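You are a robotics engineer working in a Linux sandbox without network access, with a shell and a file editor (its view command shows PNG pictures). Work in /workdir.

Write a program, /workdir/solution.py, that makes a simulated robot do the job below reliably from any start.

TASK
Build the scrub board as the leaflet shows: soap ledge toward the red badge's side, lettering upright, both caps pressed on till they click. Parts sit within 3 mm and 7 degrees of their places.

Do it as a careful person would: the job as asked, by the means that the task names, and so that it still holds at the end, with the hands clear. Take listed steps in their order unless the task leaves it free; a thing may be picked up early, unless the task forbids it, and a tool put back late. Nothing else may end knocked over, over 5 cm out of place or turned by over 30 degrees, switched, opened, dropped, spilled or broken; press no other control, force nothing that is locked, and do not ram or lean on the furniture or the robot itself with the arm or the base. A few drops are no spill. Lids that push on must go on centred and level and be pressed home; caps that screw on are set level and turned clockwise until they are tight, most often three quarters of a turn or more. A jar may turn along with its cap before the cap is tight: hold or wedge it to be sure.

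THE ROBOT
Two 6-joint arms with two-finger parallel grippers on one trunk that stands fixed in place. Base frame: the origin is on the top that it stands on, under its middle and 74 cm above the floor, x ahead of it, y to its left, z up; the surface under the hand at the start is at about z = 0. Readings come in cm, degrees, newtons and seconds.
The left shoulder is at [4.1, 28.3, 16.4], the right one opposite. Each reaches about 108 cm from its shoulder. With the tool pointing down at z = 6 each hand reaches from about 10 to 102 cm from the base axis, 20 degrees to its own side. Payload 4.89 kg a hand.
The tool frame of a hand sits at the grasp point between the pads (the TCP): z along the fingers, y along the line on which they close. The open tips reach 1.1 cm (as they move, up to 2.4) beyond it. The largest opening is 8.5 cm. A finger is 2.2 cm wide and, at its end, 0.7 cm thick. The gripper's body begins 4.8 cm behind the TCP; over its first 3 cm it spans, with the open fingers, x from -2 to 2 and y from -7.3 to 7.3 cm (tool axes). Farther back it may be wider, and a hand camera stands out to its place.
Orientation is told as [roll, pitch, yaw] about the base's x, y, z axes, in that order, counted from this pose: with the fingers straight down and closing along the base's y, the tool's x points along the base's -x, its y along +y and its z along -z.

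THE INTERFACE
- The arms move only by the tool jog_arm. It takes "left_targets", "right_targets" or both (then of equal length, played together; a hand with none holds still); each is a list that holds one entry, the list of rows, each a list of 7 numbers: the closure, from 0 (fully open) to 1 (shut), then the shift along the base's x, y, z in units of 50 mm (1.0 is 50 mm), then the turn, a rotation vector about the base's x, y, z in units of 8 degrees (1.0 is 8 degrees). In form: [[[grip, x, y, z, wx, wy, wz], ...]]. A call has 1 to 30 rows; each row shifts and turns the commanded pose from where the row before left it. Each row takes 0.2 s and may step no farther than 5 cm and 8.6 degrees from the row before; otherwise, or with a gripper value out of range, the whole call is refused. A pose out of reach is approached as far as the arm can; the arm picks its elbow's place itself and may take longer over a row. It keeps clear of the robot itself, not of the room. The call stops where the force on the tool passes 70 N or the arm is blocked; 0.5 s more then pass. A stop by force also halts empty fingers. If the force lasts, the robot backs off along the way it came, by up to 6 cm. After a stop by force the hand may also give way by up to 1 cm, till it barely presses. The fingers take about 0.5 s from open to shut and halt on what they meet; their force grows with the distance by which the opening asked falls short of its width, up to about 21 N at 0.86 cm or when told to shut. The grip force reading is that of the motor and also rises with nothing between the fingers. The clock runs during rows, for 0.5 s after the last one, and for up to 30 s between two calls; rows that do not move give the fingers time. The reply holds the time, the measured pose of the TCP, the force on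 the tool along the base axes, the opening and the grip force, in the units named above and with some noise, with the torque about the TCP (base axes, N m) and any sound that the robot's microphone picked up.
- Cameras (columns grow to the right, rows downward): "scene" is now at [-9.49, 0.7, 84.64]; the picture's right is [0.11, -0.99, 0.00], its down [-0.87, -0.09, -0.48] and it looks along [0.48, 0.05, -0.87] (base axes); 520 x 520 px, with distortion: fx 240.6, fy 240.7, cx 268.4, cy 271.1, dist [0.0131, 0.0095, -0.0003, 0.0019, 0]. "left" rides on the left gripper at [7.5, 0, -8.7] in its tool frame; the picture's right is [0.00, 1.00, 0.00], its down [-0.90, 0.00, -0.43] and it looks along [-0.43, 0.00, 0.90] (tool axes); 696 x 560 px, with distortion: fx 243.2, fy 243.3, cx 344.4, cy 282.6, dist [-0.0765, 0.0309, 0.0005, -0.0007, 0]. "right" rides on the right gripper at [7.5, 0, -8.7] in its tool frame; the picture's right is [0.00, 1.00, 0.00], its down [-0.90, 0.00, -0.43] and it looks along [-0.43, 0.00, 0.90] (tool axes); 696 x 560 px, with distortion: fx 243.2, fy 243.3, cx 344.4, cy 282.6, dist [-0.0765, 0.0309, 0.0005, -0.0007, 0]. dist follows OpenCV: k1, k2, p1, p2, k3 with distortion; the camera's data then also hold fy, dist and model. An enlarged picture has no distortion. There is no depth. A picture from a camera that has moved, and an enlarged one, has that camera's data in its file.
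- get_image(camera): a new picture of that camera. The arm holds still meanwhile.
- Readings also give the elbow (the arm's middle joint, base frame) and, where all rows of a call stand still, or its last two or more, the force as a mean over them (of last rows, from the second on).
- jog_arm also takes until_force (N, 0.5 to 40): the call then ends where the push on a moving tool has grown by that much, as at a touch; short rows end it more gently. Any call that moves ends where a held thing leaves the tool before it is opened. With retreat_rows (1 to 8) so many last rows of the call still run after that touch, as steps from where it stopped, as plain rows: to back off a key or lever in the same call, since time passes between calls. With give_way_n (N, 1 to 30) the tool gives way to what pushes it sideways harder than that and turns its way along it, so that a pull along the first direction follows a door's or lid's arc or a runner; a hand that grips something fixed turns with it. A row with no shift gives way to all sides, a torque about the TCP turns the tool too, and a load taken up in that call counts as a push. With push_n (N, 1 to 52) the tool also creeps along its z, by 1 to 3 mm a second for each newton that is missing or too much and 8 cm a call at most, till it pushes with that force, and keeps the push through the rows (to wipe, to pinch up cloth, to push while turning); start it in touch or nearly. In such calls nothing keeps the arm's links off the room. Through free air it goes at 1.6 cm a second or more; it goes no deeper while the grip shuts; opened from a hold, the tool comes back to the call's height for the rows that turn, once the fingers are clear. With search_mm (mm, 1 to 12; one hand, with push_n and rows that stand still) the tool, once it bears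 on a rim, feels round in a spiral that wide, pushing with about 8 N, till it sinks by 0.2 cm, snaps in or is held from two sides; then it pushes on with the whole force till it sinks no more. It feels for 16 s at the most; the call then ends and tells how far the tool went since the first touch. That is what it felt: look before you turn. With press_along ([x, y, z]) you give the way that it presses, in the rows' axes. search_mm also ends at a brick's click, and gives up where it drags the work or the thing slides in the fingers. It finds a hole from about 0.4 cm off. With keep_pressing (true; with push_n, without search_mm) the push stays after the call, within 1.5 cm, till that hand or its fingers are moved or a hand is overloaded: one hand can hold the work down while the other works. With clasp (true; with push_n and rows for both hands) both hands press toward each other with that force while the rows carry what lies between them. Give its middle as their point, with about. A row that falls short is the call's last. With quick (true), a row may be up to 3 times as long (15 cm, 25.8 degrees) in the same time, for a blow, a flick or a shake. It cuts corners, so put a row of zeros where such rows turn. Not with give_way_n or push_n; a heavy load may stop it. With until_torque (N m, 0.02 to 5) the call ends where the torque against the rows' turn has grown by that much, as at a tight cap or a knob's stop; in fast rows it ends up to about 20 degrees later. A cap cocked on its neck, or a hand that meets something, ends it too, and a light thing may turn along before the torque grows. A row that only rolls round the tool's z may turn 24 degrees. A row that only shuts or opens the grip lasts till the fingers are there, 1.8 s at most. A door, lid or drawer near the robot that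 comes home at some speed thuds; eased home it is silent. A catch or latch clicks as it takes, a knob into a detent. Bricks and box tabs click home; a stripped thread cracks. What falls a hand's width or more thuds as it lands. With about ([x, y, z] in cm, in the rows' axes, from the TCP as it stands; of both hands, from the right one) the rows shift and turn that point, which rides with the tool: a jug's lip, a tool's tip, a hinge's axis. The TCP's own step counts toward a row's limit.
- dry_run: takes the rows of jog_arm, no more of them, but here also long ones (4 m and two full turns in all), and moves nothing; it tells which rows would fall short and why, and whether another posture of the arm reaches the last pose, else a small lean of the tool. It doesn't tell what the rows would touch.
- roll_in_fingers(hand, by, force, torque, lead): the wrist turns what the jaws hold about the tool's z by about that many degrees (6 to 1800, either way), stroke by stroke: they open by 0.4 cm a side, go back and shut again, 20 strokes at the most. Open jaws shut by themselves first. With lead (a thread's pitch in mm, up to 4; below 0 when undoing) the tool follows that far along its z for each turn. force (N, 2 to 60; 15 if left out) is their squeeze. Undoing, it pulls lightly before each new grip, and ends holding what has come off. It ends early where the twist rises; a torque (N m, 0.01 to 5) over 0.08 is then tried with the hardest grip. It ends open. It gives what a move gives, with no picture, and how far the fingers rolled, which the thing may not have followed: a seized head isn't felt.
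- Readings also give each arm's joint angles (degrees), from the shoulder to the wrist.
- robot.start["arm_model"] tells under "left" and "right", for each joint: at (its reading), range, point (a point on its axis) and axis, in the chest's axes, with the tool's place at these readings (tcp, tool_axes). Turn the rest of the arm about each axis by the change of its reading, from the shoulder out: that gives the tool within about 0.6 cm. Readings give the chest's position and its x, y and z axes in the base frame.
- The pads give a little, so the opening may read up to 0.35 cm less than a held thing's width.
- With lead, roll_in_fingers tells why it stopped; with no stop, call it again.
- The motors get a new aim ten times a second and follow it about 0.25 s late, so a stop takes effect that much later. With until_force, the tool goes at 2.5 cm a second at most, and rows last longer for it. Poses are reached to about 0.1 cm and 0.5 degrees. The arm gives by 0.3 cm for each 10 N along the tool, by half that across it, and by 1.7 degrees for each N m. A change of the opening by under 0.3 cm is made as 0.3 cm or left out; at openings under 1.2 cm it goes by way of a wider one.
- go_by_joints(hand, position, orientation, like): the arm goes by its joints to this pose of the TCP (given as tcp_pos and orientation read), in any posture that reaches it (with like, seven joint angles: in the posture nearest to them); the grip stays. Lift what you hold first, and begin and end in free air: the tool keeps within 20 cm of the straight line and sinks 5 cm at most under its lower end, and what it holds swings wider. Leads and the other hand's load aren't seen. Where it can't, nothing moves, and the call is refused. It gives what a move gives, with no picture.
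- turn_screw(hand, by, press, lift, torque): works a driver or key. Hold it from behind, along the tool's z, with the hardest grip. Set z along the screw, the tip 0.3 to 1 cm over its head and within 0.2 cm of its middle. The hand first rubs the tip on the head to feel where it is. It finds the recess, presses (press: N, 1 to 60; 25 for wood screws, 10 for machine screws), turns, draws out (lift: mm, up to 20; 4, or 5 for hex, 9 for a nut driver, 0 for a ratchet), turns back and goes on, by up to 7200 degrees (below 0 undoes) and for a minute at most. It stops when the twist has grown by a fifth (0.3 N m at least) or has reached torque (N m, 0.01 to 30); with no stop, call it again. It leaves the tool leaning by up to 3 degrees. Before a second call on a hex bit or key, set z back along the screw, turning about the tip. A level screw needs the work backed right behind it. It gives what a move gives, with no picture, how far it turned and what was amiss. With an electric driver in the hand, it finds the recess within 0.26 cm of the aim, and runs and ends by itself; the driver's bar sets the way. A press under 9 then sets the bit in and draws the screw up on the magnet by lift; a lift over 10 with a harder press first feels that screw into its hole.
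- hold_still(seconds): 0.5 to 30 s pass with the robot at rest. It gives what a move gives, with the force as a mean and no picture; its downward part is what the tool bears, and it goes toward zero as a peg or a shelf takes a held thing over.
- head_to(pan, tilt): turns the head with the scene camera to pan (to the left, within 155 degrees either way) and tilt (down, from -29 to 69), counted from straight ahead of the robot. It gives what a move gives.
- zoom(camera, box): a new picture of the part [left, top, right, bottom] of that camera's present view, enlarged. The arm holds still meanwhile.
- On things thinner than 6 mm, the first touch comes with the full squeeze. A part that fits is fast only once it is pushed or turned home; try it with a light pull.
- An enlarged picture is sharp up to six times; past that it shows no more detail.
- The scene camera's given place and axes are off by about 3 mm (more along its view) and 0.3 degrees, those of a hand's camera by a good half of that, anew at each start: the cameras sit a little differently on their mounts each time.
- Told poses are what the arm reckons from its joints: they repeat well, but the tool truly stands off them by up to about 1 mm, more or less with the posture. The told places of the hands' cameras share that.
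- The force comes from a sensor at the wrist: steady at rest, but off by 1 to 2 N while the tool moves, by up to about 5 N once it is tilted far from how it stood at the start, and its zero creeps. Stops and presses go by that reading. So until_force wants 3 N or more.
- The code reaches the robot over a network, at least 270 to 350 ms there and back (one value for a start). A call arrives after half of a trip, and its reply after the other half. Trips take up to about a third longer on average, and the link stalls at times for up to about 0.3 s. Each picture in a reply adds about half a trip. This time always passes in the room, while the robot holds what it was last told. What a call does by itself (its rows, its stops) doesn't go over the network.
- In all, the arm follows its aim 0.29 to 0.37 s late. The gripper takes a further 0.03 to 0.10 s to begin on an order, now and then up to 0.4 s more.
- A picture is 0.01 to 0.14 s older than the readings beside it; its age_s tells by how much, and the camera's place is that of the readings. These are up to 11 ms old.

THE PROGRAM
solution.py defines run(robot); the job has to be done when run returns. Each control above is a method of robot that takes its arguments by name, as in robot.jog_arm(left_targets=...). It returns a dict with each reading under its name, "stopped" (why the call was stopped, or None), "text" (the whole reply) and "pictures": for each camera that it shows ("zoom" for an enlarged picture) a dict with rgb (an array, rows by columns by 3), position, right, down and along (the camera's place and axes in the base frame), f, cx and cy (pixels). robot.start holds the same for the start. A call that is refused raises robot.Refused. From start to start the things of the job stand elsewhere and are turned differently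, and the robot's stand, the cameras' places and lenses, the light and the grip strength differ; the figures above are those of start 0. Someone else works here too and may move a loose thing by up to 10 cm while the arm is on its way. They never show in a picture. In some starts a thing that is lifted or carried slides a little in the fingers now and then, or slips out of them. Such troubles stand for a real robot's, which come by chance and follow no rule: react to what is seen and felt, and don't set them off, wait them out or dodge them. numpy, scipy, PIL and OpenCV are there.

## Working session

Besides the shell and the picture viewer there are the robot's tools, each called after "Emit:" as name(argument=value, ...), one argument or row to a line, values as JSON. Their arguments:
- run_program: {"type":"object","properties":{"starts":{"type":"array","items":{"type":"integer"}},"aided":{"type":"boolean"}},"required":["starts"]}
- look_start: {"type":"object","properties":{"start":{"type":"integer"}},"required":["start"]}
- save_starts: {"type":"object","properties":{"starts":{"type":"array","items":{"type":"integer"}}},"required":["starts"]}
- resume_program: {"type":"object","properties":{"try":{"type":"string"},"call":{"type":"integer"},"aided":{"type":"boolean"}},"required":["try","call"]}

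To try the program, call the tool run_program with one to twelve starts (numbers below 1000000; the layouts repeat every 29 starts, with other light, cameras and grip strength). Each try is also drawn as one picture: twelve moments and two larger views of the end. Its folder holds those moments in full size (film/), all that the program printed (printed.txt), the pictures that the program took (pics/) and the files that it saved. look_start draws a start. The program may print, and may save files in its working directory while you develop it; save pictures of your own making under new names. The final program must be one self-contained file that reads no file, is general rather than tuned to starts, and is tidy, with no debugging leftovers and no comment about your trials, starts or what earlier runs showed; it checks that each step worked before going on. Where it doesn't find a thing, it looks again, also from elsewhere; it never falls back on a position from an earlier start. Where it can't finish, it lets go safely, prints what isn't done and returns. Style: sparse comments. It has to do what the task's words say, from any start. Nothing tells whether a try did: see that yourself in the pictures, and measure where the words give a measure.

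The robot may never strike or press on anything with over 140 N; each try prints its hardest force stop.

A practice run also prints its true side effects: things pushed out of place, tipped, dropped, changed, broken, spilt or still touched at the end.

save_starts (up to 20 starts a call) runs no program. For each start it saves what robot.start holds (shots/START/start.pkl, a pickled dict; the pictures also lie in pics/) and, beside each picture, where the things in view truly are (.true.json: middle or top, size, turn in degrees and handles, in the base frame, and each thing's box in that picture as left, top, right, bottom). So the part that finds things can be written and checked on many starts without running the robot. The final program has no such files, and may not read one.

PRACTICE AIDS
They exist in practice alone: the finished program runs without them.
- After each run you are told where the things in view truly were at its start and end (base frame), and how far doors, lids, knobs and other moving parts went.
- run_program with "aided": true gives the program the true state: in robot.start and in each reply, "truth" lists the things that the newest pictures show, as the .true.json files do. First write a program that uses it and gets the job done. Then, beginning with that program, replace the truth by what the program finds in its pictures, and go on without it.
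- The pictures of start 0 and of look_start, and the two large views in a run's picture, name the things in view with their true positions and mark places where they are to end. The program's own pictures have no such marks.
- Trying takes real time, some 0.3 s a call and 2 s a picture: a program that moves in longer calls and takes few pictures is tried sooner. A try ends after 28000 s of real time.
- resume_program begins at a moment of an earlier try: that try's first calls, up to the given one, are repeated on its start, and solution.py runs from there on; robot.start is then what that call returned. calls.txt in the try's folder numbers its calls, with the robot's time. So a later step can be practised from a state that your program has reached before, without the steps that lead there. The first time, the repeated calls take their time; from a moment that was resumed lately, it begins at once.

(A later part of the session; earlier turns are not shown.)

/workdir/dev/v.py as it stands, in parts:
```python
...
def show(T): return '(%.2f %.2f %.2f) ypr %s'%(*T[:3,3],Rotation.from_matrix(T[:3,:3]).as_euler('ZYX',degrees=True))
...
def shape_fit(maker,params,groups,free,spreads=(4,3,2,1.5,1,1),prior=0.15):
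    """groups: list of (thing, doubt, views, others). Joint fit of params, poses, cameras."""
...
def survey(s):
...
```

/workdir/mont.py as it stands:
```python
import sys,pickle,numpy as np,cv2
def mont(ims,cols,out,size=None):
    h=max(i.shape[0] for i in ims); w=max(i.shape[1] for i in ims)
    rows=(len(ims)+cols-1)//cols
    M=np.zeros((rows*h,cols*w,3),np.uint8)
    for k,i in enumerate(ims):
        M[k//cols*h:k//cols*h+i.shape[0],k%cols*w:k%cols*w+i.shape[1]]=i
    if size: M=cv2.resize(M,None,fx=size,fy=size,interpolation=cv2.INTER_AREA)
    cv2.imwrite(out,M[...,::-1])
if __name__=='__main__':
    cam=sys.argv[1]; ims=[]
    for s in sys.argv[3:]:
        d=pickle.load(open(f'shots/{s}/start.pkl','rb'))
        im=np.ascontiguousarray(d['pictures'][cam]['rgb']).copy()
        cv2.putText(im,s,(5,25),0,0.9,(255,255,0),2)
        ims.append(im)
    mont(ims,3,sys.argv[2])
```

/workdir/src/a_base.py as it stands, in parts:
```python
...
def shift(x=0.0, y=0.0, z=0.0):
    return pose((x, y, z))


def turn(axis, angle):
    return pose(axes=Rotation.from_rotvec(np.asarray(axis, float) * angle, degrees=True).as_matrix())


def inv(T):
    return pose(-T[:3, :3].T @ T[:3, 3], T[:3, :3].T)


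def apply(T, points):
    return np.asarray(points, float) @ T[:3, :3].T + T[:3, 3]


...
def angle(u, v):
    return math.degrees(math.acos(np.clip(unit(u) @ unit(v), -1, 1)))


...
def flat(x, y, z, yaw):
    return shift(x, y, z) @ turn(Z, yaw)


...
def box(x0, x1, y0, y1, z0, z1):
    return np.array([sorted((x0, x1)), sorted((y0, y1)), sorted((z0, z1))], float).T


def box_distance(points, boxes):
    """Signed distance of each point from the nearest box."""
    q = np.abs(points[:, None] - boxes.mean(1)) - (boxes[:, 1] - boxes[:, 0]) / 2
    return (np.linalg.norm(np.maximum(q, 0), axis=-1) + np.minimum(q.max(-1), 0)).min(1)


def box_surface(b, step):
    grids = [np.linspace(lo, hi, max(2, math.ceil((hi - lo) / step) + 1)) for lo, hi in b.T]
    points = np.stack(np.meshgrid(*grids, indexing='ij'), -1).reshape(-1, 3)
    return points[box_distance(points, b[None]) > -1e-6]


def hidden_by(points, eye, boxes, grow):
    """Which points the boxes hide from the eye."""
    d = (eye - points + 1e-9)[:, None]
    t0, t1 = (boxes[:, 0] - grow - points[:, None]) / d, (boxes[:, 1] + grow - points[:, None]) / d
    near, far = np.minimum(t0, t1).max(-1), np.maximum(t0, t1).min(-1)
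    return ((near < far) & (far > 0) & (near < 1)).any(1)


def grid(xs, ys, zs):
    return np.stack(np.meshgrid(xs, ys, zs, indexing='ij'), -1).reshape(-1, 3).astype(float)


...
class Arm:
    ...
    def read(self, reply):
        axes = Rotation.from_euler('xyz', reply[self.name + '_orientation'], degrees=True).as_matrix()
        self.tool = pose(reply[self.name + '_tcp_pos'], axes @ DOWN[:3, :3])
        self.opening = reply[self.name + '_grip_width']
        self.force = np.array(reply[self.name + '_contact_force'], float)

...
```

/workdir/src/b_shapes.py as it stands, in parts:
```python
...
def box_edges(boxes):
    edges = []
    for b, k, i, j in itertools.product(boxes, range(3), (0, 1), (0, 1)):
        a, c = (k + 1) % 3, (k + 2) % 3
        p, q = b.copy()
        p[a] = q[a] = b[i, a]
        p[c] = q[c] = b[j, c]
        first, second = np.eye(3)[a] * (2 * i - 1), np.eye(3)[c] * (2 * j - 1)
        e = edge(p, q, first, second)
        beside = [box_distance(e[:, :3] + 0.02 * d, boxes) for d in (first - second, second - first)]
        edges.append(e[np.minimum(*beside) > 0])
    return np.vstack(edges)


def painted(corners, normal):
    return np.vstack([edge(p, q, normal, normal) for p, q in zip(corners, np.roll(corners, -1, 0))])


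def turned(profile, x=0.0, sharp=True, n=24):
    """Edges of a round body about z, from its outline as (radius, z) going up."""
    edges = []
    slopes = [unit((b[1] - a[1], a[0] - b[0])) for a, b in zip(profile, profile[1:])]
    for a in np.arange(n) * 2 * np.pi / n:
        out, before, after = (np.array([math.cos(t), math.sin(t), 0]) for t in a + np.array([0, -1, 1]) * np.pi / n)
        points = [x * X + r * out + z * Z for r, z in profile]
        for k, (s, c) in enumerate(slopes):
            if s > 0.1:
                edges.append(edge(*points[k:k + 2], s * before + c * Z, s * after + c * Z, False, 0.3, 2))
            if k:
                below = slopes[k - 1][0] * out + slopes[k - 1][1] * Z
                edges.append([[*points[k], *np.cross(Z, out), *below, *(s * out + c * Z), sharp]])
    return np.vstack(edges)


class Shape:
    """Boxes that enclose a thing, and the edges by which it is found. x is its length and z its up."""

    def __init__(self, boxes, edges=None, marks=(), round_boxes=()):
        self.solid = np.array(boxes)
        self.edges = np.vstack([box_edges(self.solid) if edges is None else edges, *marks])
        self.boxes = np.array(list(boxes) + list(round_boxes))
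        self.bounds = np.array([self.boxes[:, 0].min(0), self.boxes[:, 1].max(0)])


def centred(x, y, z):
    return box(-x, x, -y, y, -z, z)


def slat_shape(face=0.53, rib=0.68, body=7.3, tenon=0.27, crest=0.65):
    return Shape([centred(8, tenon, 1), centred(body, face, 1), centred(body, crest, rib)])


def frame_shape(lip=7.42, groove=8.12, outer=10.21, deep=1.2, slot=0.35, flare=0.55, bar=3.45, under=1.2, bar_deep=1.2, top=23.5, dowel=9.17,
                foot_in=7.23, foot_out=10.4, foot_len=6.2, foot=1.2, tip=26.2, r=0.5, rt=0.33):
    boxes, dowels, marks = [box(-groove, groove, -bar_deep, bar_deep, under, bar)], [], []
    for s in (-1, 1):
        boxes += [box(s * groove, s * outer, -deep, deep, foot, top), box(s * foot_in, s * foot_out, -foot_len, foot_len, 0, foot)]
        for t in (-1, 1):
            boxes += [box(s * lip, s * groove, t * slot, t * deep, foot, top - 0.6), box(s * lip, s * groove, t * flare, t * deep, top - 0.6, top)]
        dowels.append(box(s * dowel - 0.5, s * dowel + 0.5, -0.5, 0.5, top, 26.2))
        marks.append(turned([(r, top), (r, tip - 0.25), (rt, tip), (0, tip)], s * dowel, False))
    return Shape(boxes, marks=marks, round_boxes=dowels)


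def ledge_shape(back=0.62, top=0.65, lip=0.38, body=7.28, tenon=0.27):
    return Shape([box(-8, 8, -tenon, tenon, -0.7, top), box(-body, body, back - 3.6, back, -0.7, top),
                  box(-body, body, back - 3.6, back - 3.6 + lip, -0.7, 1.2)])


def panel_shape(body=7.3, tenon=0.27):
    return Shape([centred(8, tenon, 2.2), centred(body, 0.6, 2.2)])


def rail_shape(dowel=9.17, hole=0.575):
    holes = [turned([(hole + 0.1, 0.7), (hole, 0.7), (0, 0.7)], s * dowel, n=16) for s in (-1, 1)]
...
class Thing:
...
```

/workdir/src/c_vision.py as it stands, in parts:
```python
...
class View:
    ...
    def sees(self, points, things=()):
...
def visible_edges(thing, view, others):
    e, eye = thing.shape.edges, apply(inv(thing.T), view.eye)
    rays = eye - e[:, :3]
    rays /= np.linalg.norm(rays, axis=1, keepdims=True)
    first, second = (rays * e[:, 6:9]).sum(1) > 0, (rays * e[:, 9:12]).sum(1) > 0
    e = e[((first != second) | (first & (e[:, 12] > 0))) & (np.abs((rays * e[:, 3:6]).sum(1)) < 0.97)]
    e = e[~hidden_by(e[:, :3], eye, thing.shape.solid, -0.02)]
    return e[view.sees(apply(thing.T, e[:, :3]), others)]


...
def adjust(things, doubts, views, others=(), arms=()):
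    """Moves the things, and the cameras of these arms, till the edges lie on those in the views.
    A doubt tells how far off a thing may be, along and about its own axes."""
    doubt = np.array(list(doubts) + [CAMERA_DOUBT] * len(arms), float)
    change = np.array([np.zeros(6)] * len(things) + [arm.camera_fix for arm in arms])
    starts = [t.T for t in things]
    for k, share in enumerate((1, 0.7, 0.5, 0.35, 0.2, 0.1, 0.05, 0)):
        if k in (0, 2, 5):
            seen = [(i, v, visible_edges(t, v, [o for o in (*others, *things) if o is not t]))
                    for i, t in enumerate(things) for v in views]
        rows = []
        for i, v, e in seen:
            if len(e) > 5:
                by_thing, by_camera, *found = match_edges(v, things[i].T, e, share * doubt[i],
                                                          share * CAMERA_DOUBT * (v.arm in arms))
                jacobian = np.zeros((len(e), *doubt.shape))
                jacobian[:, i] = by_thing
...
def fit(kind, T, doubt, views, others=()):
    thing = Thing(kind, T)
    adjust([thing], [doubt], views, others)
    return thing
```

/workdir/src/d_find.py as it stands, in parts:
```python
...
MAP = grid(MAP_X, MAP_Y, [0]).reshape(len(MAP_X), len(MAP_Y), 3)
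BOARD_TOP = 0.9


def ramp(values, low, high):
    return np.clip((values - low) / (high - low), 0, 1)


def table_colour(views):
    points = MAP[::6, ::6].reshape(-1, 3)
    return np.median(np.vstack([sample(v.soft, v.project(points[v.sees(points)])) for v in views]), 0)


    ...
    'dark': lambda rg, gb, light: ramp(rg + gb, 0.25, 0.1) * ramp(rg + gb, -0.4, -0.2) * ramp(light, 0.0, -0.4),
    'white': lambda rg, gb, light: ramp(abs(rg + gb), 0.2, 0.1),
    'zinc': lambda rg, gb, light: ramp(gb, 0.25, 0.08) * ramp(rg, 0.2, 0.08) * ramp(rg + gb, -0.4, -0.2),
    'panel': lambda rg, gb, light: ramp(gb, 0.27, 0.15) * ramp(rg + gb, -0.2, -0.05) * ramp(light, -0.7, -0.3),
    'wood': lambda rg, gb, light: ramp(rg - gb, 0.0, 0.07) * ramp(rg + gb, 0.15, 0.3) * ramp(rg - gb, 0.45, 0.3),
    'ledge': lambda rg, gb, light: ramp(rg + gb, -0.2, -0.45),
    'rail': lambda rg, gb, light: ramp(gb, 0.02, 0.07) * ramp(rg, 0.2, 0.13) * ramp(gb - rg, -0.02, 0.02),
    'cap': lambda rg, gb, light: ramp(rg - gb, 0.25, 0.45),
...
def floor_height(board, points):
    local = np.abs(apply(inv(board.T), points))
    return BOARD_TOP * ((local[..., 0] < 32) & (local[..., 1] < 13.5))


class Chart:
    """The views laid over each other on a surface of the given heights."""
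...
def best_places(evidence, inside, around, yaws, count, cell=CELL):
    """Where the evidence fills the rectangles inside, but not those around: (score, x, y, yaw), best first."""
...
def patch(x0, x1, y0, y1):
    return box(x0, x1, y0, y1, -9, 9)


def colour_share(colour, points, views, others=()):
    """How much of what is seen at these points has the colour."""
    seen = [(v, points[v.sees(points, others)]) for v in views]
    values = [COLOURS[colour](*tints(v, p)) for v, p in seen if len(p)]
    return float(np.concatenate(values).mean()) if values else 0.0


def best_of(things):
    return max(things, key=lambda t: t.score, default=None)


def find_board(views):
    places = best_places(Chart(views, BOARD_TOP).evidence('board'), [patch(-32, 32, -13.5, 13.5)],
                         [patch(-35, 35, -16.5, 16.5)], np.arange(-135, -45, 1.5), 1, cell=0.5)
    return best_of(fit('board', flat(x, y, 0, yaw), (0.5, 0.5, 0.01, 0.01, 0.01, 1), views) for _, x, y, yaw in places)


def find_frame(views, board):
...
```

View /workdir/tmp/a.png

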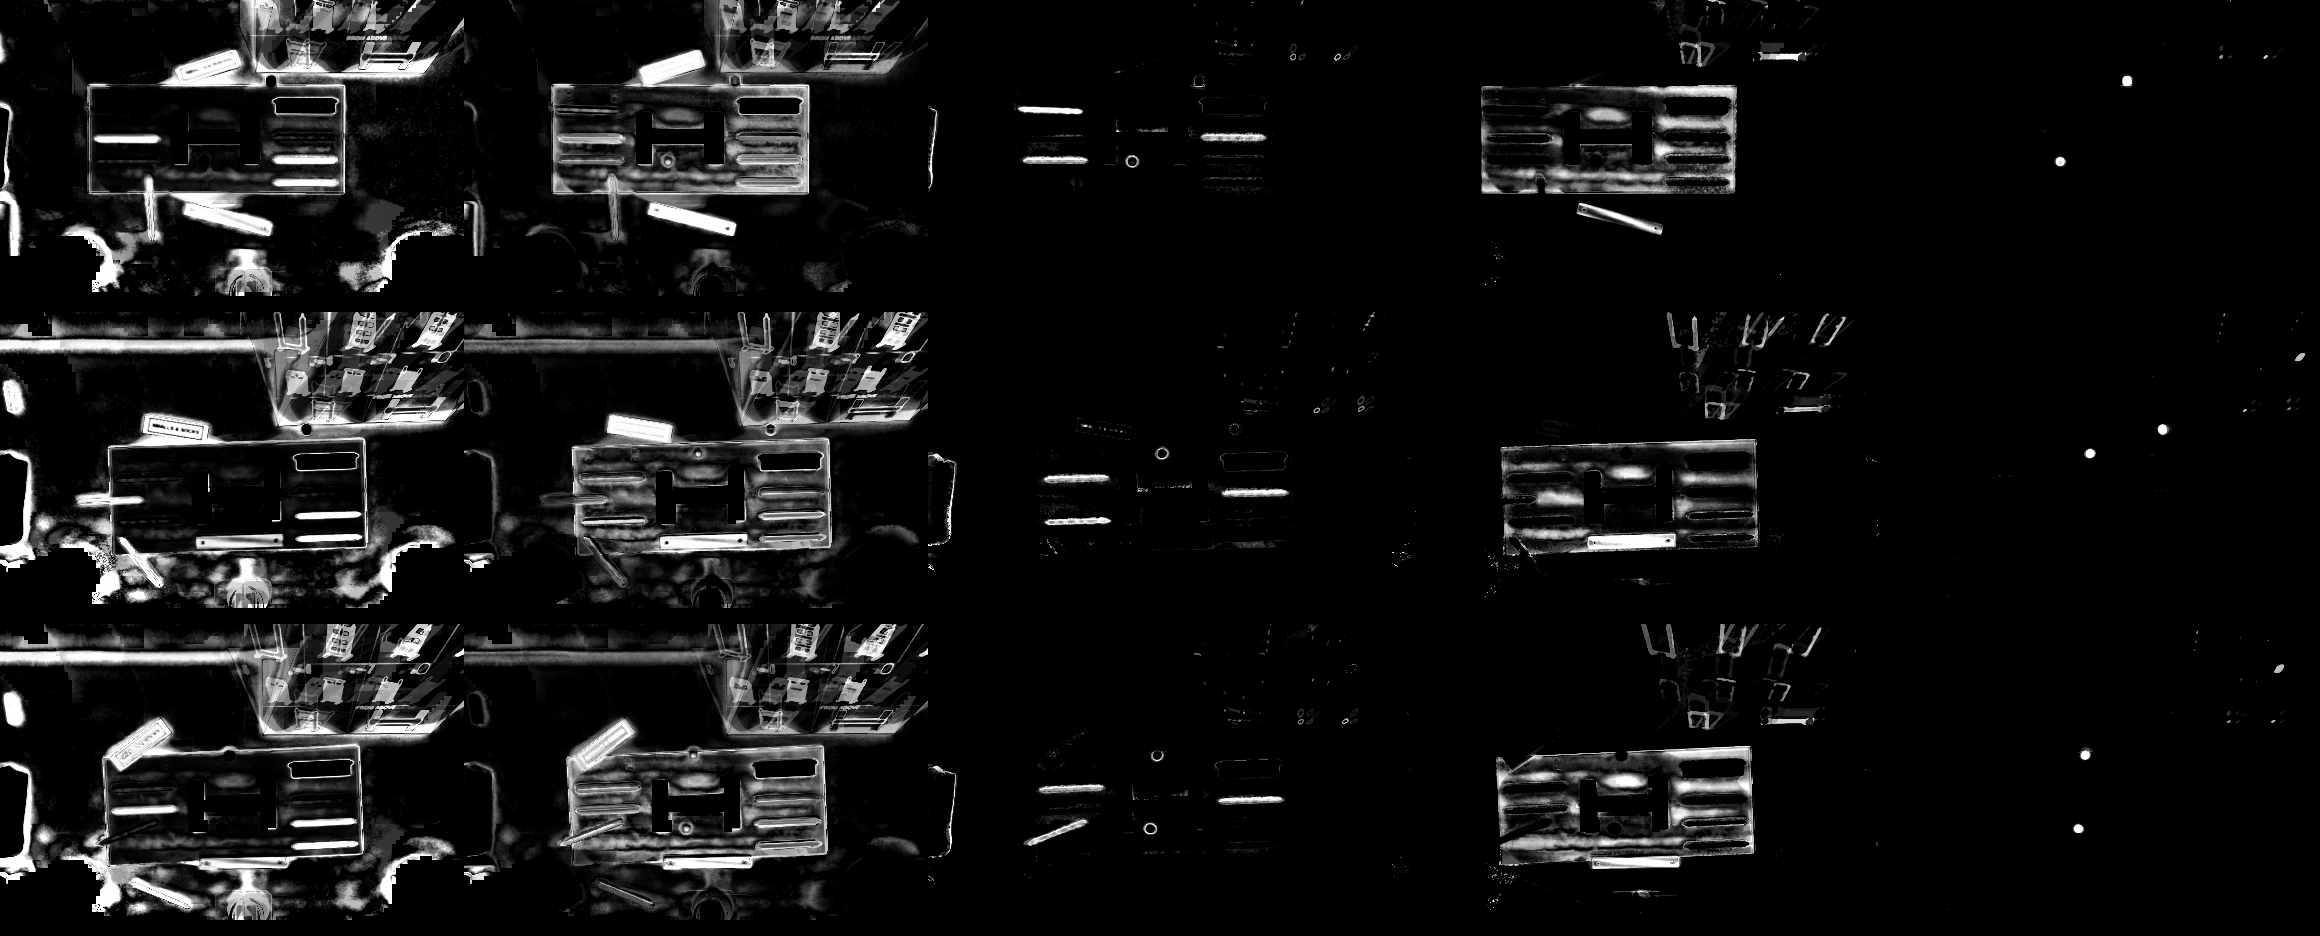

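```bash
cd /workdir && cat > tmp/t4.py <<'E'
exec(open('dev/v.py').read())
def board_shape(L=32,Wd=13.5,top=0.9,bot=0.0): return Shape([box(-L,L,-Wd,Wd,bot,top)])
G=[];GB=[];rows=[]
for s in range(100,112):
    views,arms,tr=survey(s)
    tf=[t for t in tr if t['kind']=='frame'][0]; tb=[t for t in tr if t['kind']=='board'][0]
    if tf['tilt']: continue
    f=Thing('frame',flat(*tf['centre'][:2],0.9,tf['yaw'])); b=Thing('board',flat(*tb['centre'][:2],0,tb['yaw']))
    zs=[Thing(t['kind'],flat(*t['centre'],t['yaw'])) for t in tr if t['kind'] in('zinc','wood') and not t['tilt']]
    adjust([f]+zs,[[.03,.03,.01,.01,.01,.4]]+[[.04,.04,.1,.1,.1,.4]]*len(zs),views,arms=arms)
    b2=fit('board',b.T,[.2,.2,.2,.1,.1,.4],views,[f]); b2.T
    print(s,arms[0].camera_fix,arms[1].camera_fix,'board z %.2f'%b2.T[2,3],'slat dz',np.array([t.T[2,3]-(1.9 if t.T[2,3]>1.5 else 1) for t in zs]))
    rows+=[a.camera_fix for a in arms]
    for a in arms: a.centre=a.camera_fix.copy(); a.doubt=np.full(6,.01)
    G.append((f,[.05,.05,.001,.01,.01,.2],views,[])); GB.append((b,[.1,.1,.001,.01,.01,.4],views,[f]))
print(np.mean(rows,0),np.std(rows,0))
shape_fit(frame_shape,{},G,'lip groove outer deep slot bar under bar_deep top dowel foot_in foot_out foot_len foot tip r'.split(),spreads=(2,1.5,1,1))
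shape_fit(board_shape,{},GB,'L Wd top bot'.split(),spreads=(4,3,2,1.5,1,1))
E
python tmp/t4.py 2>&1 | cut -c1-420
```

```text
100 [-0.1   0.15  0.01 -0.2   0.05 -0.1 ] [-0.08  0.04  0.07 -0.23 -0.04 -0.03] board z -0.17 slat dz [-0.17 -0.1  -0.16  0.06  0.04 -0.04]
103 [-0.02 -0.05 -0.07 -0.06 -0.06  0.18] [ 0.1  -0.11 -0.2   0.28 -0.03  0.2 ] board z -0.14 slat dz [-0.08 -0.18 -0.09 -0.15 -0.08  0.01 -0.03]
104 [ 0.08  0.06  0.09 -0.16 -0.18  0.09] [-0.05  0.16  0.04 -0.04  0.06  0.08] board z -0.15 slat dz [-0.06 -0.18 -0.07 -0.15 -0.08 -0.01 -0.03]
105 [ 0.14 -0.17 -0.11 -0.23 -0.13  0.04] [-0.05  0.05  0.18 -0.2  -0.15 -0.06] board z -0.16 slat dz [-0.05 -0.18 -0.11 -0.13 -0.13  0.03 -0.13]
106 [ 0.07  0.16 -0.37 -0.02 -0.18 -0.12] [ 0.03  0.01 -0.14  0.14 -0.15  0.14] board z -0.15 slat dz [-0.19 -0.06 -0.14 -0.08 -0.03 -0.03]
107 [ 0.11 -0.08 -0.11 -0.08 -0.24  0.02] [-0.01 -0.01  0.    0.01 -0.07 -0.08] board z -0.15 slat dz [-0.14 -0.08 -0.12 -0.04 -0.24 -0.12]
108 [ 0.05 -0.07  0.32 -0.09 -0.05  0.28] [ 0.01  0.2   0.1   0.14 -0.16 -0.  ] board z -0.15 slat dz [-0.11 -0.14 -0.07 -0.05 -0.12 -0.18 -0.03]
109 [ 0.06  0.15  0.2   0.1  -0.11  0.04] [-0.06  0.02  0.32  0.1  -0.16 -0.2 ] board z -0.17 slat dz [-0.15 -0.21 -0.1  -0.17 -0.2  -0.08 -0.05]
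110 [-0.22 -0.01  0.19 -0.04 -0.18 -0.04] [ 0.2  -0.19 -0.09  0.07 -0.23  0.16] board z -0.15 slat dz [-0.17 -0.13 -0.16 -0.16 -0.02 -0.04]
111 [ 0.15  0.16 -0.18  0.03  0.08 -0.2 ] [-0.17  0.04  0.32 -0.08 -0.33 -0.05] board z -0.16 slat dz [-0.16 -0.1  -0.12 -0.1  -0.06]
[ 0.01  0.03  0.03 -0.03 -0.11  0.02] [0.11 0.11 0.18 0.14 0.1  0.13]
lip=7.406(0.002) groove=8.109(0.007) outer=10.212(0.003) deep=1.182(0.001) slot=0.329(0.002) bar=3.412(0.010) under=1.373(0.020) bar_deep=1.213(0.002) top=23.504(0.004) dowel=9.163(0.004) foot_in=7.221(0.003) foot_out=10.386(0.003) foot_len=6.178(0.003) foot=1.226(0.006) tip=26.167(0.006) r=0.500(0.002) score 0.71
L=32.028(0.007) Wd=13.458(0.004) top=0.729(0.010) bot=-0.353(0.081) score 0.65
```

```bash
cd /workdir && python - <<'E'
s=open('src/b_shapes.py').read()
s=s[:s.index('class Shape:')]+'''class Shape:
    """Boxes that enclose a thing, and the edges by which it is found. x is its length and z its up."""

    def __init__(self, solid, marks=(), envelope=()):
        self.solid = np.array(solid).reshape(-1, 2, 3)
        self.boxes = np.array([*solid, *envelope])
        self.edges = np.vstack([*box_edges(self.solid), *marks])
        self.bounds = np.array([self.boxes[:, 0].min(0), self.boxes[:, 1].max(0)])
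        self.skin = np.vstack([box_surface(b, 1.0) for b in self.boxes])


def centred(x, y, z):
    return box(-x, x, -y, y, -z, z)


def slat_shape(face, rib):
    return Shape([centred(8, 0.27, 1), centred(7.3, face, 1), centred(7.3, 0.65, rib)])


def frame_shape():
    solid, marks, dowels = [box(-8.12, 8.12, -1.2, 1.2, 1.3, BAR_TOP)], [], []
    for s in (-1, 1):
        solid += [box(s * 8.12, s * 10.21, -1.2, 1.2, 1.25, POST_TOP), box(s * 7.22, s * 10.39, -6.2, 6.2, 0, 1.25)]
        for t in (-1, 1):
            solid += [box(s * 7.41, s * 8.12, t * 0.34, t * 1.2, 1.25, POST_TOP - 0.6),
                      box(s * 7.41, s * 8.12, t * 0.55, t * 1.2, POST_TOP - 0.6, POST_TOP)]
        dowels.append(box(s * DOWEL - 0.5, s * DOWEL + 0.5, -0.5, 0.5, POST_TOP, DOWEL_TOP))
        marks.append(turned([(0.5, POST_TOP), (0.5, DOWEL_TOP - 0.25), (0.33, DOWEL_TOP), (0, DOWEL_TOP)], s * DOWEL))
    return Shape(solid, marks, dowels)


def panel_shape():
    return Shape([centred(8, 0.27, 2.2), centred(7.3, 0.6, 2.2)])


def rail_shape():
    holes = np.vstack([turned([(0.7, 0.7), (0.6, 0.7), (0, 0.7)], s * DOWEL, True, 16) for s in (-1, 1)])
    return Shape([centred(10.8, 1.5, 0.7)], [holes, holes * np.append(np.tile([1, 1, -1], 4), 1)])


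BOARD_TOP, BAR_TOP, POST_TOP, DOWEL_TOP, DOWEL = 0.9, 3.5, 23.55, 26.2, 9.17
CAP_OUTLINE = [(0, -1.05), (1.1, -1.05), (1.1, 0.55), (0.5, 1.05), (0, 1.05)]
PEGS = [box(x - 0.5, x + 0.5, y - 0.4, y + 0.4, 0.9, 1.8) for x in (-27.2, -17.2) for y in (10, 12)]
SHAPES = {
    'zinc': slat_shape(0.53, 0.68),
    'wood': slat_shape(0.44, 0.5),
    'ledge': Shape([box(-8, 8, -0.27, 0.27, -0.7, 0.65), box(-7.28, 7.28, -2.98, 0.62, -0.7, 0.65),
                    box(-7.28, 7.28, -2.98, -2.6, -0.7, 1.2)]),
    'panel': panel_shape(),
    'rail': rail_shape(),
    'cap': Shape([], [turned(CAP_OUTLINE, n=32)], [centred(1.1, 1.1, 1.05)]),
    'frame': frame_shape(),
    'board': Shape([box(-32, 32, -13.47, 13.47, 0, 0.8)], envelope=[box(-32, 32, -13.5, 13.5, 0.8, BOARD_TOP), *PEGS]),
    'leaflet': Shape([], [painted(grid([-21, 21], [0], [0, 29.7])[[0, 1, 3, 2]], -Y)], [box(-21, 21, 0, 17, 0, 29.7)]),
}


class Thing:
    def __init__(self, kind, T):
        self.kind, self.T, self.shape = kind, T, SHAPES[kind]
        self.score = 0.0

    @property
    def place(self):
        return self.T[:3, 3]

    def gap(self, points):
        return box_distance(apply(inv(self.T), points), self.shape.boxes)
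'''
s=s.replace("    return np.vstack(edges)\n\n\ndef painted","    return edges\n\n\ndef painted").replace("def turned(profile, x=0.0, sharp=True, n=24)","def turned(profile, x=0.0, sharp=False, n=24)")
open('src/b_shapes.py','w').write(s)
s=open('src/c_vision.py').read()
s=s.replace("    e = e[~hidden_by(e[:, :3], eye, thing.shape.solid, -0.02)]\n","    e = e[~hidden_by(e[:, :3], eye, thing.shape.solid, -0.02)]\n")
s=s.replace("[o for o in (*others, *things) if o is not t]","[o for o in (*others, *things) if o is not t and o.kind != 'board']")
open('src/c_vision.py','w').write(s)
s=open('src/d_find.py').read()
s=s.replace("BOARD_TOP = 0.9\n","")
s=s.replace("    'white': lambda rg, gb, light: ramp(abs(rg + gb), 0.2, 0.1),","    'white': lambda rg, gb, light: ramp(abs(rg + gb), 0.2, 0.1) * ramp(light, -0.7, 0.4),")
s=s.replace("""    'panel': lambda rg, gb, light: ramp(gb, 0.27, 0.15) * ramp(rg + gb, -0.2, -0.05) * ramp(light, -0.7, -0.3),""","""    'panel': lambda rg, gb, light: ramp(gb, 0.24, 0.14) * ramp(rg + gb, -0.2, -0.05) * ramp(light, -0.7, -0.3),""")
s=s.replace("""ramp(gb, 0.02, 0.07) * ramp(rg, 0.2, 0.13) * ramp(gb - rg, -0.02, 0.02),""","""ramp(gb, 0.02, 0.05) * ramp(rg, 0.2, 0.13) * ramp(light, -0.3, 0.2),""")
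s+='''

def find_leaflet(views):
    around = [patch(-21, 21, -1.5, 0), patch(-29, -21, 0, 3), patch(21, 29, 0, 3)]
    places = best_places(Chart(views, 0.0).evidence('white'), [patch(-21, 21, 0, 3)], around,
                         np.arange(-120, -60, 2), 5, cell=0.5)
    first = [fit('leaflet', flat(x, y, 0, yaw) @ turn(X, -27), (1.5, 0.5, 0.3, 1, 0.1, 1.5), views) for _, x, y, yaw in places]
    return best_of(fit('leaflet', t.T, (0.4, 0.2, 0.2, 0.5, 0.1, 0.5), views) for t in first)


def resting(kind, x, y, yaw, roll, board):
    """The pose of a long part that lies at this place, perhaps with one end on the board."""
    skin = apply(turn(X, roll), SHAPES[kind].skin)
    low, high = skin.min(0), skin.max(0)
    along = np.linspace(low[0], high[0], 33)
    points = apply(flat(x, y, 0, yaw), grid(along, [-0.3, 0.3], [0]))
    floor = floor_height(board, points).reshape(-1, 2).max(1)
    slopes = np.linspace(-0.12, 0.12, 25)
    heights = (floor - np.outer(slopes, along)).max(1)
    k = np.argmin(heights + 1e-3 * np.abs(slopes))
    return (flat(x, y, heights[k], yaw) @ turn(Y, -math.degrees(slopes[k]))
            @ shift(0, -(low[1] + high[1]) / 2, -low[2]) @ turn(X, roll))


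# For each way that a long part can lie: its width and half height on the chart, and its rolls about its length.
LIES = {
    'zinc': [(1.8, 1.1, (0, 90))],
    'wood': [(1.8, 1.1, (0, 90))],
    'ledge': [(3.6, 1.1, (0, 170, 90, -90))],
    'panel': [(4.4, 1.1, (90,)), (2.2, 2.6, (0,))],
    'rail': [(3.0, 1.1, (0, 17, -17, 90))],
}


def body_points(thing):
    low, high = thing.shape.bounds
    return apply(thing.T, grid(np.linspace(low[0] + 1.5, high[0] - 1.5, 15), [(low[1] + high[1]) / 2], [0]))


def find_bars(kind, count, views, board, others, charts):
    found = []
    half = SHAPES[kind].bounds[1, 0]
    for width, height, rolls in LIES[kind]:
        if height not in charts:
            charts[height] = Chart(views, floor_height(board, MAP) + height, others)
        evidence = charts[height].evidence(kind, kind not in ('wood', 'ledge'))
        places = best_places(evidence, [patch(-half + 0.3, half - 0.3, -width / 2, width / 2)],
                             [patch(-half - 2.5, half + 2.5, -width / 2 - 1.2, width / 2 + 1.2)], np.arange(0, 180, 4), count + 4)
        for s, x, y, yaw in places:
            near = nearest_views(views, (x, y, 1), others)
            tries = [fit(kind, resting(kind, x, y, yaw + flip, roll, board), (0.5, 0.35, 0.35, 5, 1.5, 2), near, others)
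                     for roll in rolls for flip in ((0, 180) if kind == 'ledge' else (0,))]
            thing = fit(kind, best_of(tries).T, (0.25, 0.15, 0.15, 3, 0.7, 0.7), near, others)
            thing.info = (s, colour_share(kind, body_points(thing), near, others), [round(t.score, 2) for t in tries])
            found.append(thing)
    return found


def nearest_views(views, place, others, count=4):
    points = np.array(place) + grid([-3, 0, 3], [-3, 0, 3], [0])
    worth = [v.sees(points, others).sum() * v.focal[0] / np.linalg.norm(v.eye - place) ** 2 for v in views]
    return [views[i] for i in np.argsort(worth)[::-1][:count] if worth[i] > 0]
'''
open('src/d_find.py','w').write(s)
E
cat > tmp/t3.py <<'E'
exec(open('dev/v.py').read())
ims=[]
for s in map(int,sys.argv[1:]):
    views,arms,tr=survey(s)
    for a in arms: a.grey=table_colour([v for v in views if v.arm is a])
    t0=time.time(); b=find_board(views); f=find_frame(views,b)
    adjust([f,b],[[.2,.2,.1,.5,.5,.5],[.2,.2,.01,.01,.01,.5]],views,arms=arms)
    l=find_leaflet(views); tl=[t for t in tr if t['kind']=='leaflet'][0]
    print(s,'leaflet %.2f'%l.score,show(l.T),apply(flat(*tl['centre'],tl['yaw']),[0,-9.65,0]),tl['yaw'])
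    charts={}
    for k,n in dict(zinc=4,wood=3,ledge=1,panel=1,rail=1).items():
        out=[];bad=[]
        for t in sorted(find_bars(k,n,views,b,[f,l],charts),key=lambda t:-t.score):
            c=apply(t.T,t.shape.bounds.mean(0))
            m=min([x for x in tr if x['kind']==k],key=lambda x:np.linalg.norm(c-x['centre']))
            d=np.linalg.norm(c-m['centre'])
            tilt=angle(t.T[:3,2],Z); tilt=min(tilt,180-tilt)
            if d<3: out.append('[%.2f c%.2f e%.2f t%d/%d]'%(t.score,t.info[1],d,tilt+.5,m['tilt']))
            else: bad.append('%.2f/c%.1f'%(t.score,t.info[1]))
        print('  ',k,' '.join(out),'| false',' '.join(bad[:3]))
    print('   time %.1f'%(time.time()-t0))
E
python tmp/t3.py $(seq 100 111) 2>&1 | cut -c1-220
```

```text
100 leaflet 0.88 (53.87 -23.22 0.48) ypr [-90.23  -0.21 -29.77] [ 53.95 -23.    13.3 ] -90.0
   zinc [0.70 c1.00 e0.21 t2/0] [0.67 c1.00 e0.26 t2/0] [0.64 c1.00 e0.20 t4/4] [0.64 c1.00 e0.28 t1/0] | false 0.40/c1.0 0.32/c1.0 0.20/c0.9
   wood [0.69 c1.00 e0.24 t1/0] [0.66 c0.78 e0.32 t6/0] [0.59 c0.80 e0.23 t4/0] | false 0.40/c0.7
   ledge [0.79 c1.00 e0.28 t5/0] | false 0.11/c0.3
   panel [0.59 c0.98 e0.51 t83/102] [0.35 c0.99 e0.74 t1/102] | false 0.36/c0.6 0.32/c0.9 0.31/c0.6
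   rail [0.79 c0.69 e0.27 t1/0] | false 0.38/c0.5 0.22/c0.4 0.21/c0.6
   time 10.0
101 leaflet 0.22 (48.88 48.58 -0.09) ypr [-89.78   0.09 -27.14] [ 53.55 -17.03  13.3 ] -91.0
   zinc [0.66 c0.98 e0.12 t2/0] [0.64 c1.00 e0.21 t1/0] [0.60 c0.98 e0.11 t4/0] | false 0.54/c0.8 0.46/c1.0 0.25/c1.0
   wood [0.67 c0.83 e0.12 t6/0] [0.64 c0.98 e0.17 t2/0] [0.61 c0.82 e0.24 t3/0] | false 0.24/c0.2 0.15/c0.3
   ledge [0.71 c1.00 e0.14 t5/0] | false 0.13/c0.3
   panel [0.72 c0.99 e0.16 t1/0] [0.30 c0.93 e2.19 t88/0] | false 0.38/c0.3 0.28/c1.0 0.28/c0.8
   rail [0.72 c0.35 e0.12 t1/0] | false 0.45/c0.7 0.22/c0.5 0.19/c0.6
   time 9.5
102 leaflet 0.33 (51.87 -31.80 -0.16) ypr [-83.86   0.11 -26.24] [ 53.77 -29.53  13.3 ] -94.0
   zinc [0.69 c0.98 e0.15 t2/0] [0.64 c1.00 e0.21 t1/0] [0.64 c1.00 e0.22 t1/0] | false 0.35/c1.0 0.29/c1.0 0.26/c1.0
   wood [0.68 c0.87 e0.17 t3/0] [0.68 c0.86 e0.16 t6/0] [0.50 c0.82 e0.31 t69/0] | false 0.35/c0.6 0.17/c0.3 0.17/c0.3
   ledge [0.78 c1.00 e0.22 t3/0] | false 0.11/c0.3
   panel [0.40 c0.86 e2.12 t5/0] | false 0.47/c0.8 0.41/c0.7 0.31/c0.7
   rail  | false 0.40/c0.7 0.20/c0.8 0.16/c0.8
   time 10.0
103 leaflet 0.88 (54.64 -29.95 0.40) ypr [-89.99  -0.26 -30.01] [ 54.55 -30.    13.3 ] -90.0
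   zinc [0.66 c1.00 e0.15 t4/0] [0.64 c1.00 e0.13 t2/0] [0.63 c1.00 e0.15 t1/0] [0.38 c1.00 e0.52 t81/0] | false 0.31/c1.0 0.30/c1.0 0.18/c1.0
   wood [0.66 c0.87 e0.09 t3/0] [0.66 c0.98 e0.09 t2/0] [0.49 c0.83 e0.28 t71/0] | false 0.38/c0.3 0.17/c0.3 0.16/c0.3
   ledge [0.76 c1.00 e0.16 t5/0] | false 0.11/c0.3
   panel [0.55 c1.00 e0.14 t86/94] [0.27 c1.00 e1.94 t5/94] | false 0.34/c0.6 0.32/c0.9 0.31/c1.0
   rail [0.70 c0.71 e0.13 t2/0] | false 0.33/c0.4 0.25/c0.5 0.23/c0.6
   time 11.2
104 leaflet 0.85 (53.31 -27.09 0.44) ypr [-88.15  -0.16 -29.85] [ 53.36 -26.94  13.3 ] -88.0
   zinc [0.66 c1.00 e0.16 t4/0] [0.64 c1.00 e0.22 t0/0] [0.64 c1.00 e0.13 t1/0] [0.63 c1.00 e0.22 t3/0] | false 0.34/c1.0 0.28/c1.0 0.22/c1.0
   wood [0.64 c0.98 e0.17 t2/0] [0.62 c0.87 e0.21 t3/0] [0.52 c0.76 e0.14 t2/0] | false 0.36/c0.8 0.18/c0.2 0.16/c0.2
   ledge [0.76 c1.00 e0.21 t5/0] | false 0.13/c0.3
   panel [0.67 c0.98 e0.17 t1/0] | false 0.34/c0.7 0.32/c0.9 0.31/c0.9
   rail [0.59 c0.52 e0.18 t0/0] | false 0.35/c0.4 0.25/c0.7 0.20/c0.6
   time 10.5
105 leaflet 0.29 (46.10 -14.98 0.27) ypr [-90.08  -0.12 -28.72] [ 50.25 -26.6   13.3 ] -90.0
   zinc [0.68 c1.00 e0.15 t2/0] [0.67 c1.00 e0.07 t0/0] [0.65 c1.00 e0.10 t2/0] [0.60 c1.00 e0.75 t2/0] | false 0.49/c0.8 0.32/c1.0 0.22/c1.0
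   wood [0.64 c0.89 e0.24 t1/0] [0.64 c0.98 e0.14 t1/0] [0.57 c0.78 e0.21 t9/0] | false 0.46/c0.5 0.36/c0.7
   ledge [0.81 c1.00 e0.18 t4/0] | false 0.13/c0.2
   panel [0.67 c0.79 e0.11 t2/0] | false 0.41/c0.9 0.36/c0.5 0.33/c0.2
   rail [0.29 c0.78 e0.84 t88/0] | false 0.32/c0.5 0.31/c0.7 0.26/c0.6
   time 11.3
106 leaflet 0.31 (51.59 -27.84 0.12) ypr [-86.23   0.98 -28.25] [ 52.55 -27.1   13.3 ] -90.0
   zinc [0.73 c1.00 e0.15 t2/0] [0.66 c1.00 e0.21 t5/4] [0.64 c1.00 e0.22 t2/0] [0.59 c1.00 e0.17 t1/0] | false 0.31/c1.0 0.29/c1.0 0.23/c1.0
   wood [0.64 c0.75 e0.15 t3/0] [0.60 c0.92 e0.17 t3/0] [0.50 c0.81 e0.21 t72/0] | false 0.37/c0.7 0.20/c0.2 0.18/c0.3
   ledge [0.73 c1.00 e0.13 t5/0] | false 0.10/c0.3
   panel [0.66 c0.91 e0.14 t7/8] [0.26 c0.71 e2.04 t80/8] | false 0.50/c0.4 0.43/c0.4 0.30/c0.9
   rail [0.71 c0.50 e0.18 t9/12] | false 0.37/c0.6 0.25/c0.6 0.19/c0.6
   time 9.8
107 leaflet 0.38 (65.44 41.12 0.24) ypr [-89.31   1.31 -26.93] [ 44.16 -28.74  13.3 ] -88.0
   zinc [0.70 c1.00 e0.08 t1/0] [0.69 c1.00 e0.13 t1/0] [0.65 c1.00 e0.04 t7/6] [0.41 c1.00 e1.02 t8/0] | false 0.36/c1.0 0.33/c1.0 0.31/c1.0
   wood [0.66 c0.84 e0.20 t4/0] [0.61 c0.89 e0.45 t16/0] [0.52 c0.75 e0.23 t2/0] | false 0.40/c0.8 0.17/c0.3
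   ledge [0.76 c1.00 e0.18 t2/0] | false 0.16/c0.3
   panel [0.76 c1.00 e0.06 t87/90] [0.42 c0.97 e1.61 t1/90] | false 0.50/c0.4 0.39/c1.0 0.38/c0.8
   rail [0.82 c0.86 e0.14 t5/0] | false 0.36/c0.5 0.18/c0.7 0.16/c0.8
   time 11.1
108 leaflet 0.36 (65.37 40.67 0.43) ypr [-89.3    1.3  -26.98] [ 44.35 -24.9   13.3 ] -90.0
   zinc [0.72 c1.00 e0.15 t0/0] [0.67 c1.00 e0.13 t1/0] [0.67 c1.00 e0.18 t1/0] [0.59 c1.00 e0.14 t1/0] | false 0.36/c1.0 0.32/c1.0 0.30/c1.0
   wood [0.63 c0.80 e0.09 t1/0] [0.54 c0.82 e0.12 t3/0] [0.53 c0.72 e0.07 t2/0] | false 0.37/c0.6 0.20/c0.2 0.17/c0.3
   ledge [0.77 c1.00 e0.21 t2/0] | false 0.14/c0.3
   panel [0.66 c0.98 e0.10 t85/90] [0.35 c0.82 e1.17 t5/90] | false 0.45/c0.4 0.37/c1.0 0.33/c0.8
   rail [0.66 c0.92 e0.15 t25/25] | false 0.32/c0.7 0.21/c0.8 0.14/c0.6
   time 9.8
109 leaflet 0.23 (19.70 -0.58 -0.09) ypr [-90.23  -0.17 -26.85] [ 47.55 -19.07  13.3 ] -89.0
   zinc [0.67 c1.00 e0.08 t3/0] | false 0.55/c0.6 0.44/c0.9 0.29/c1.0
   wood [0.63 c0.93 e0.17 t4/0] [0.55 c0.99 e0.45 t22/0] | false 0.42/c0.6
   ledge  | false 0.14/c0.3
   panel [0.73 c0.89 e0.09 t3/0] | false 0.40/c1.0 0.40/c0.4 0.28/c0.4
   rail [0.51 c0.69 e1.04 t2/0] | false 0.28/c0.5 0.16/c0.6 0.10/c0.4
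   time 11.4
110 leaflet 0.85 (49.69 -24.91 0.40) ypr [-90.72  -0.41 -29.7 ] [ 49.85 -24.93  13.3 ] -91.0
   zinc [0.65 c1.00 e0.18 t0/0] [0.64 c1.00 e0.25 t3/0] [0.63 c1.00 e0.25 t3/0] [0.58 c1.00 e0.17 t11/12] | false 0.46/c1.0 0.34/c1.0 0.28/c1.0
   wood [0.63 c0.96 e0.24 t1/0] [0.56 c0.77 e0.39 t12/0] [0.48 c0.85 e0.14 t5/0] | false 0.37/c0.6 0.24/c0.2 0.14/c0.3
   ledge [0.75 c1.00 e0.55 t4/0] | false 0.11/c0.3
   panel [0.62 c0.97 e0.23 t1/0] [0.31 c0.66 e2.67 t81/0] | false 0.37/c0.8 0.35/c0.9 0.33/c0.7
   rail [0.67 c0.87 e0.20 t1/0] | false 0.31/c0.6 0.22/c0.8 0.20/c0.6
   time 10.6
111 leaflet 0.24 (46.97 -5.52 0.29) ypr [-81.62  -0.87 -28.57] [ 49.66 -21.74  13.3 ] -88.0
   zinc [0.68 c1.00 e0.18 t1/0] [0.65 c1.00 e0.10 t5/0] [0.64 c1.00 e0.17 t3/0] [0.60 c1.00 e0.17 t5/5] | false 0.30/c1.0 0.24/c1.0 0.24/c1.0
   wood [0.61 c0.92 e0.15 t2/0] [0.58 c0.61 e0.21 t7/6] [0.52 c0.76 e0.27 t11/0] | false 0.36/c0.5
   ledge [0.77 c1.00 e0.20 t4/0] | false 0.14/c0.3
   panel [0.62 c0.94 e0.75 t6/8] | false 0.42/c0.8 0.40/c0.7 0.38/c1.0
   rail [0.72 c0.81 e0.19 t2/0] | false 0.33/c0.4 0.29/c0.8 0.22/c0.6
   time 9.7
```

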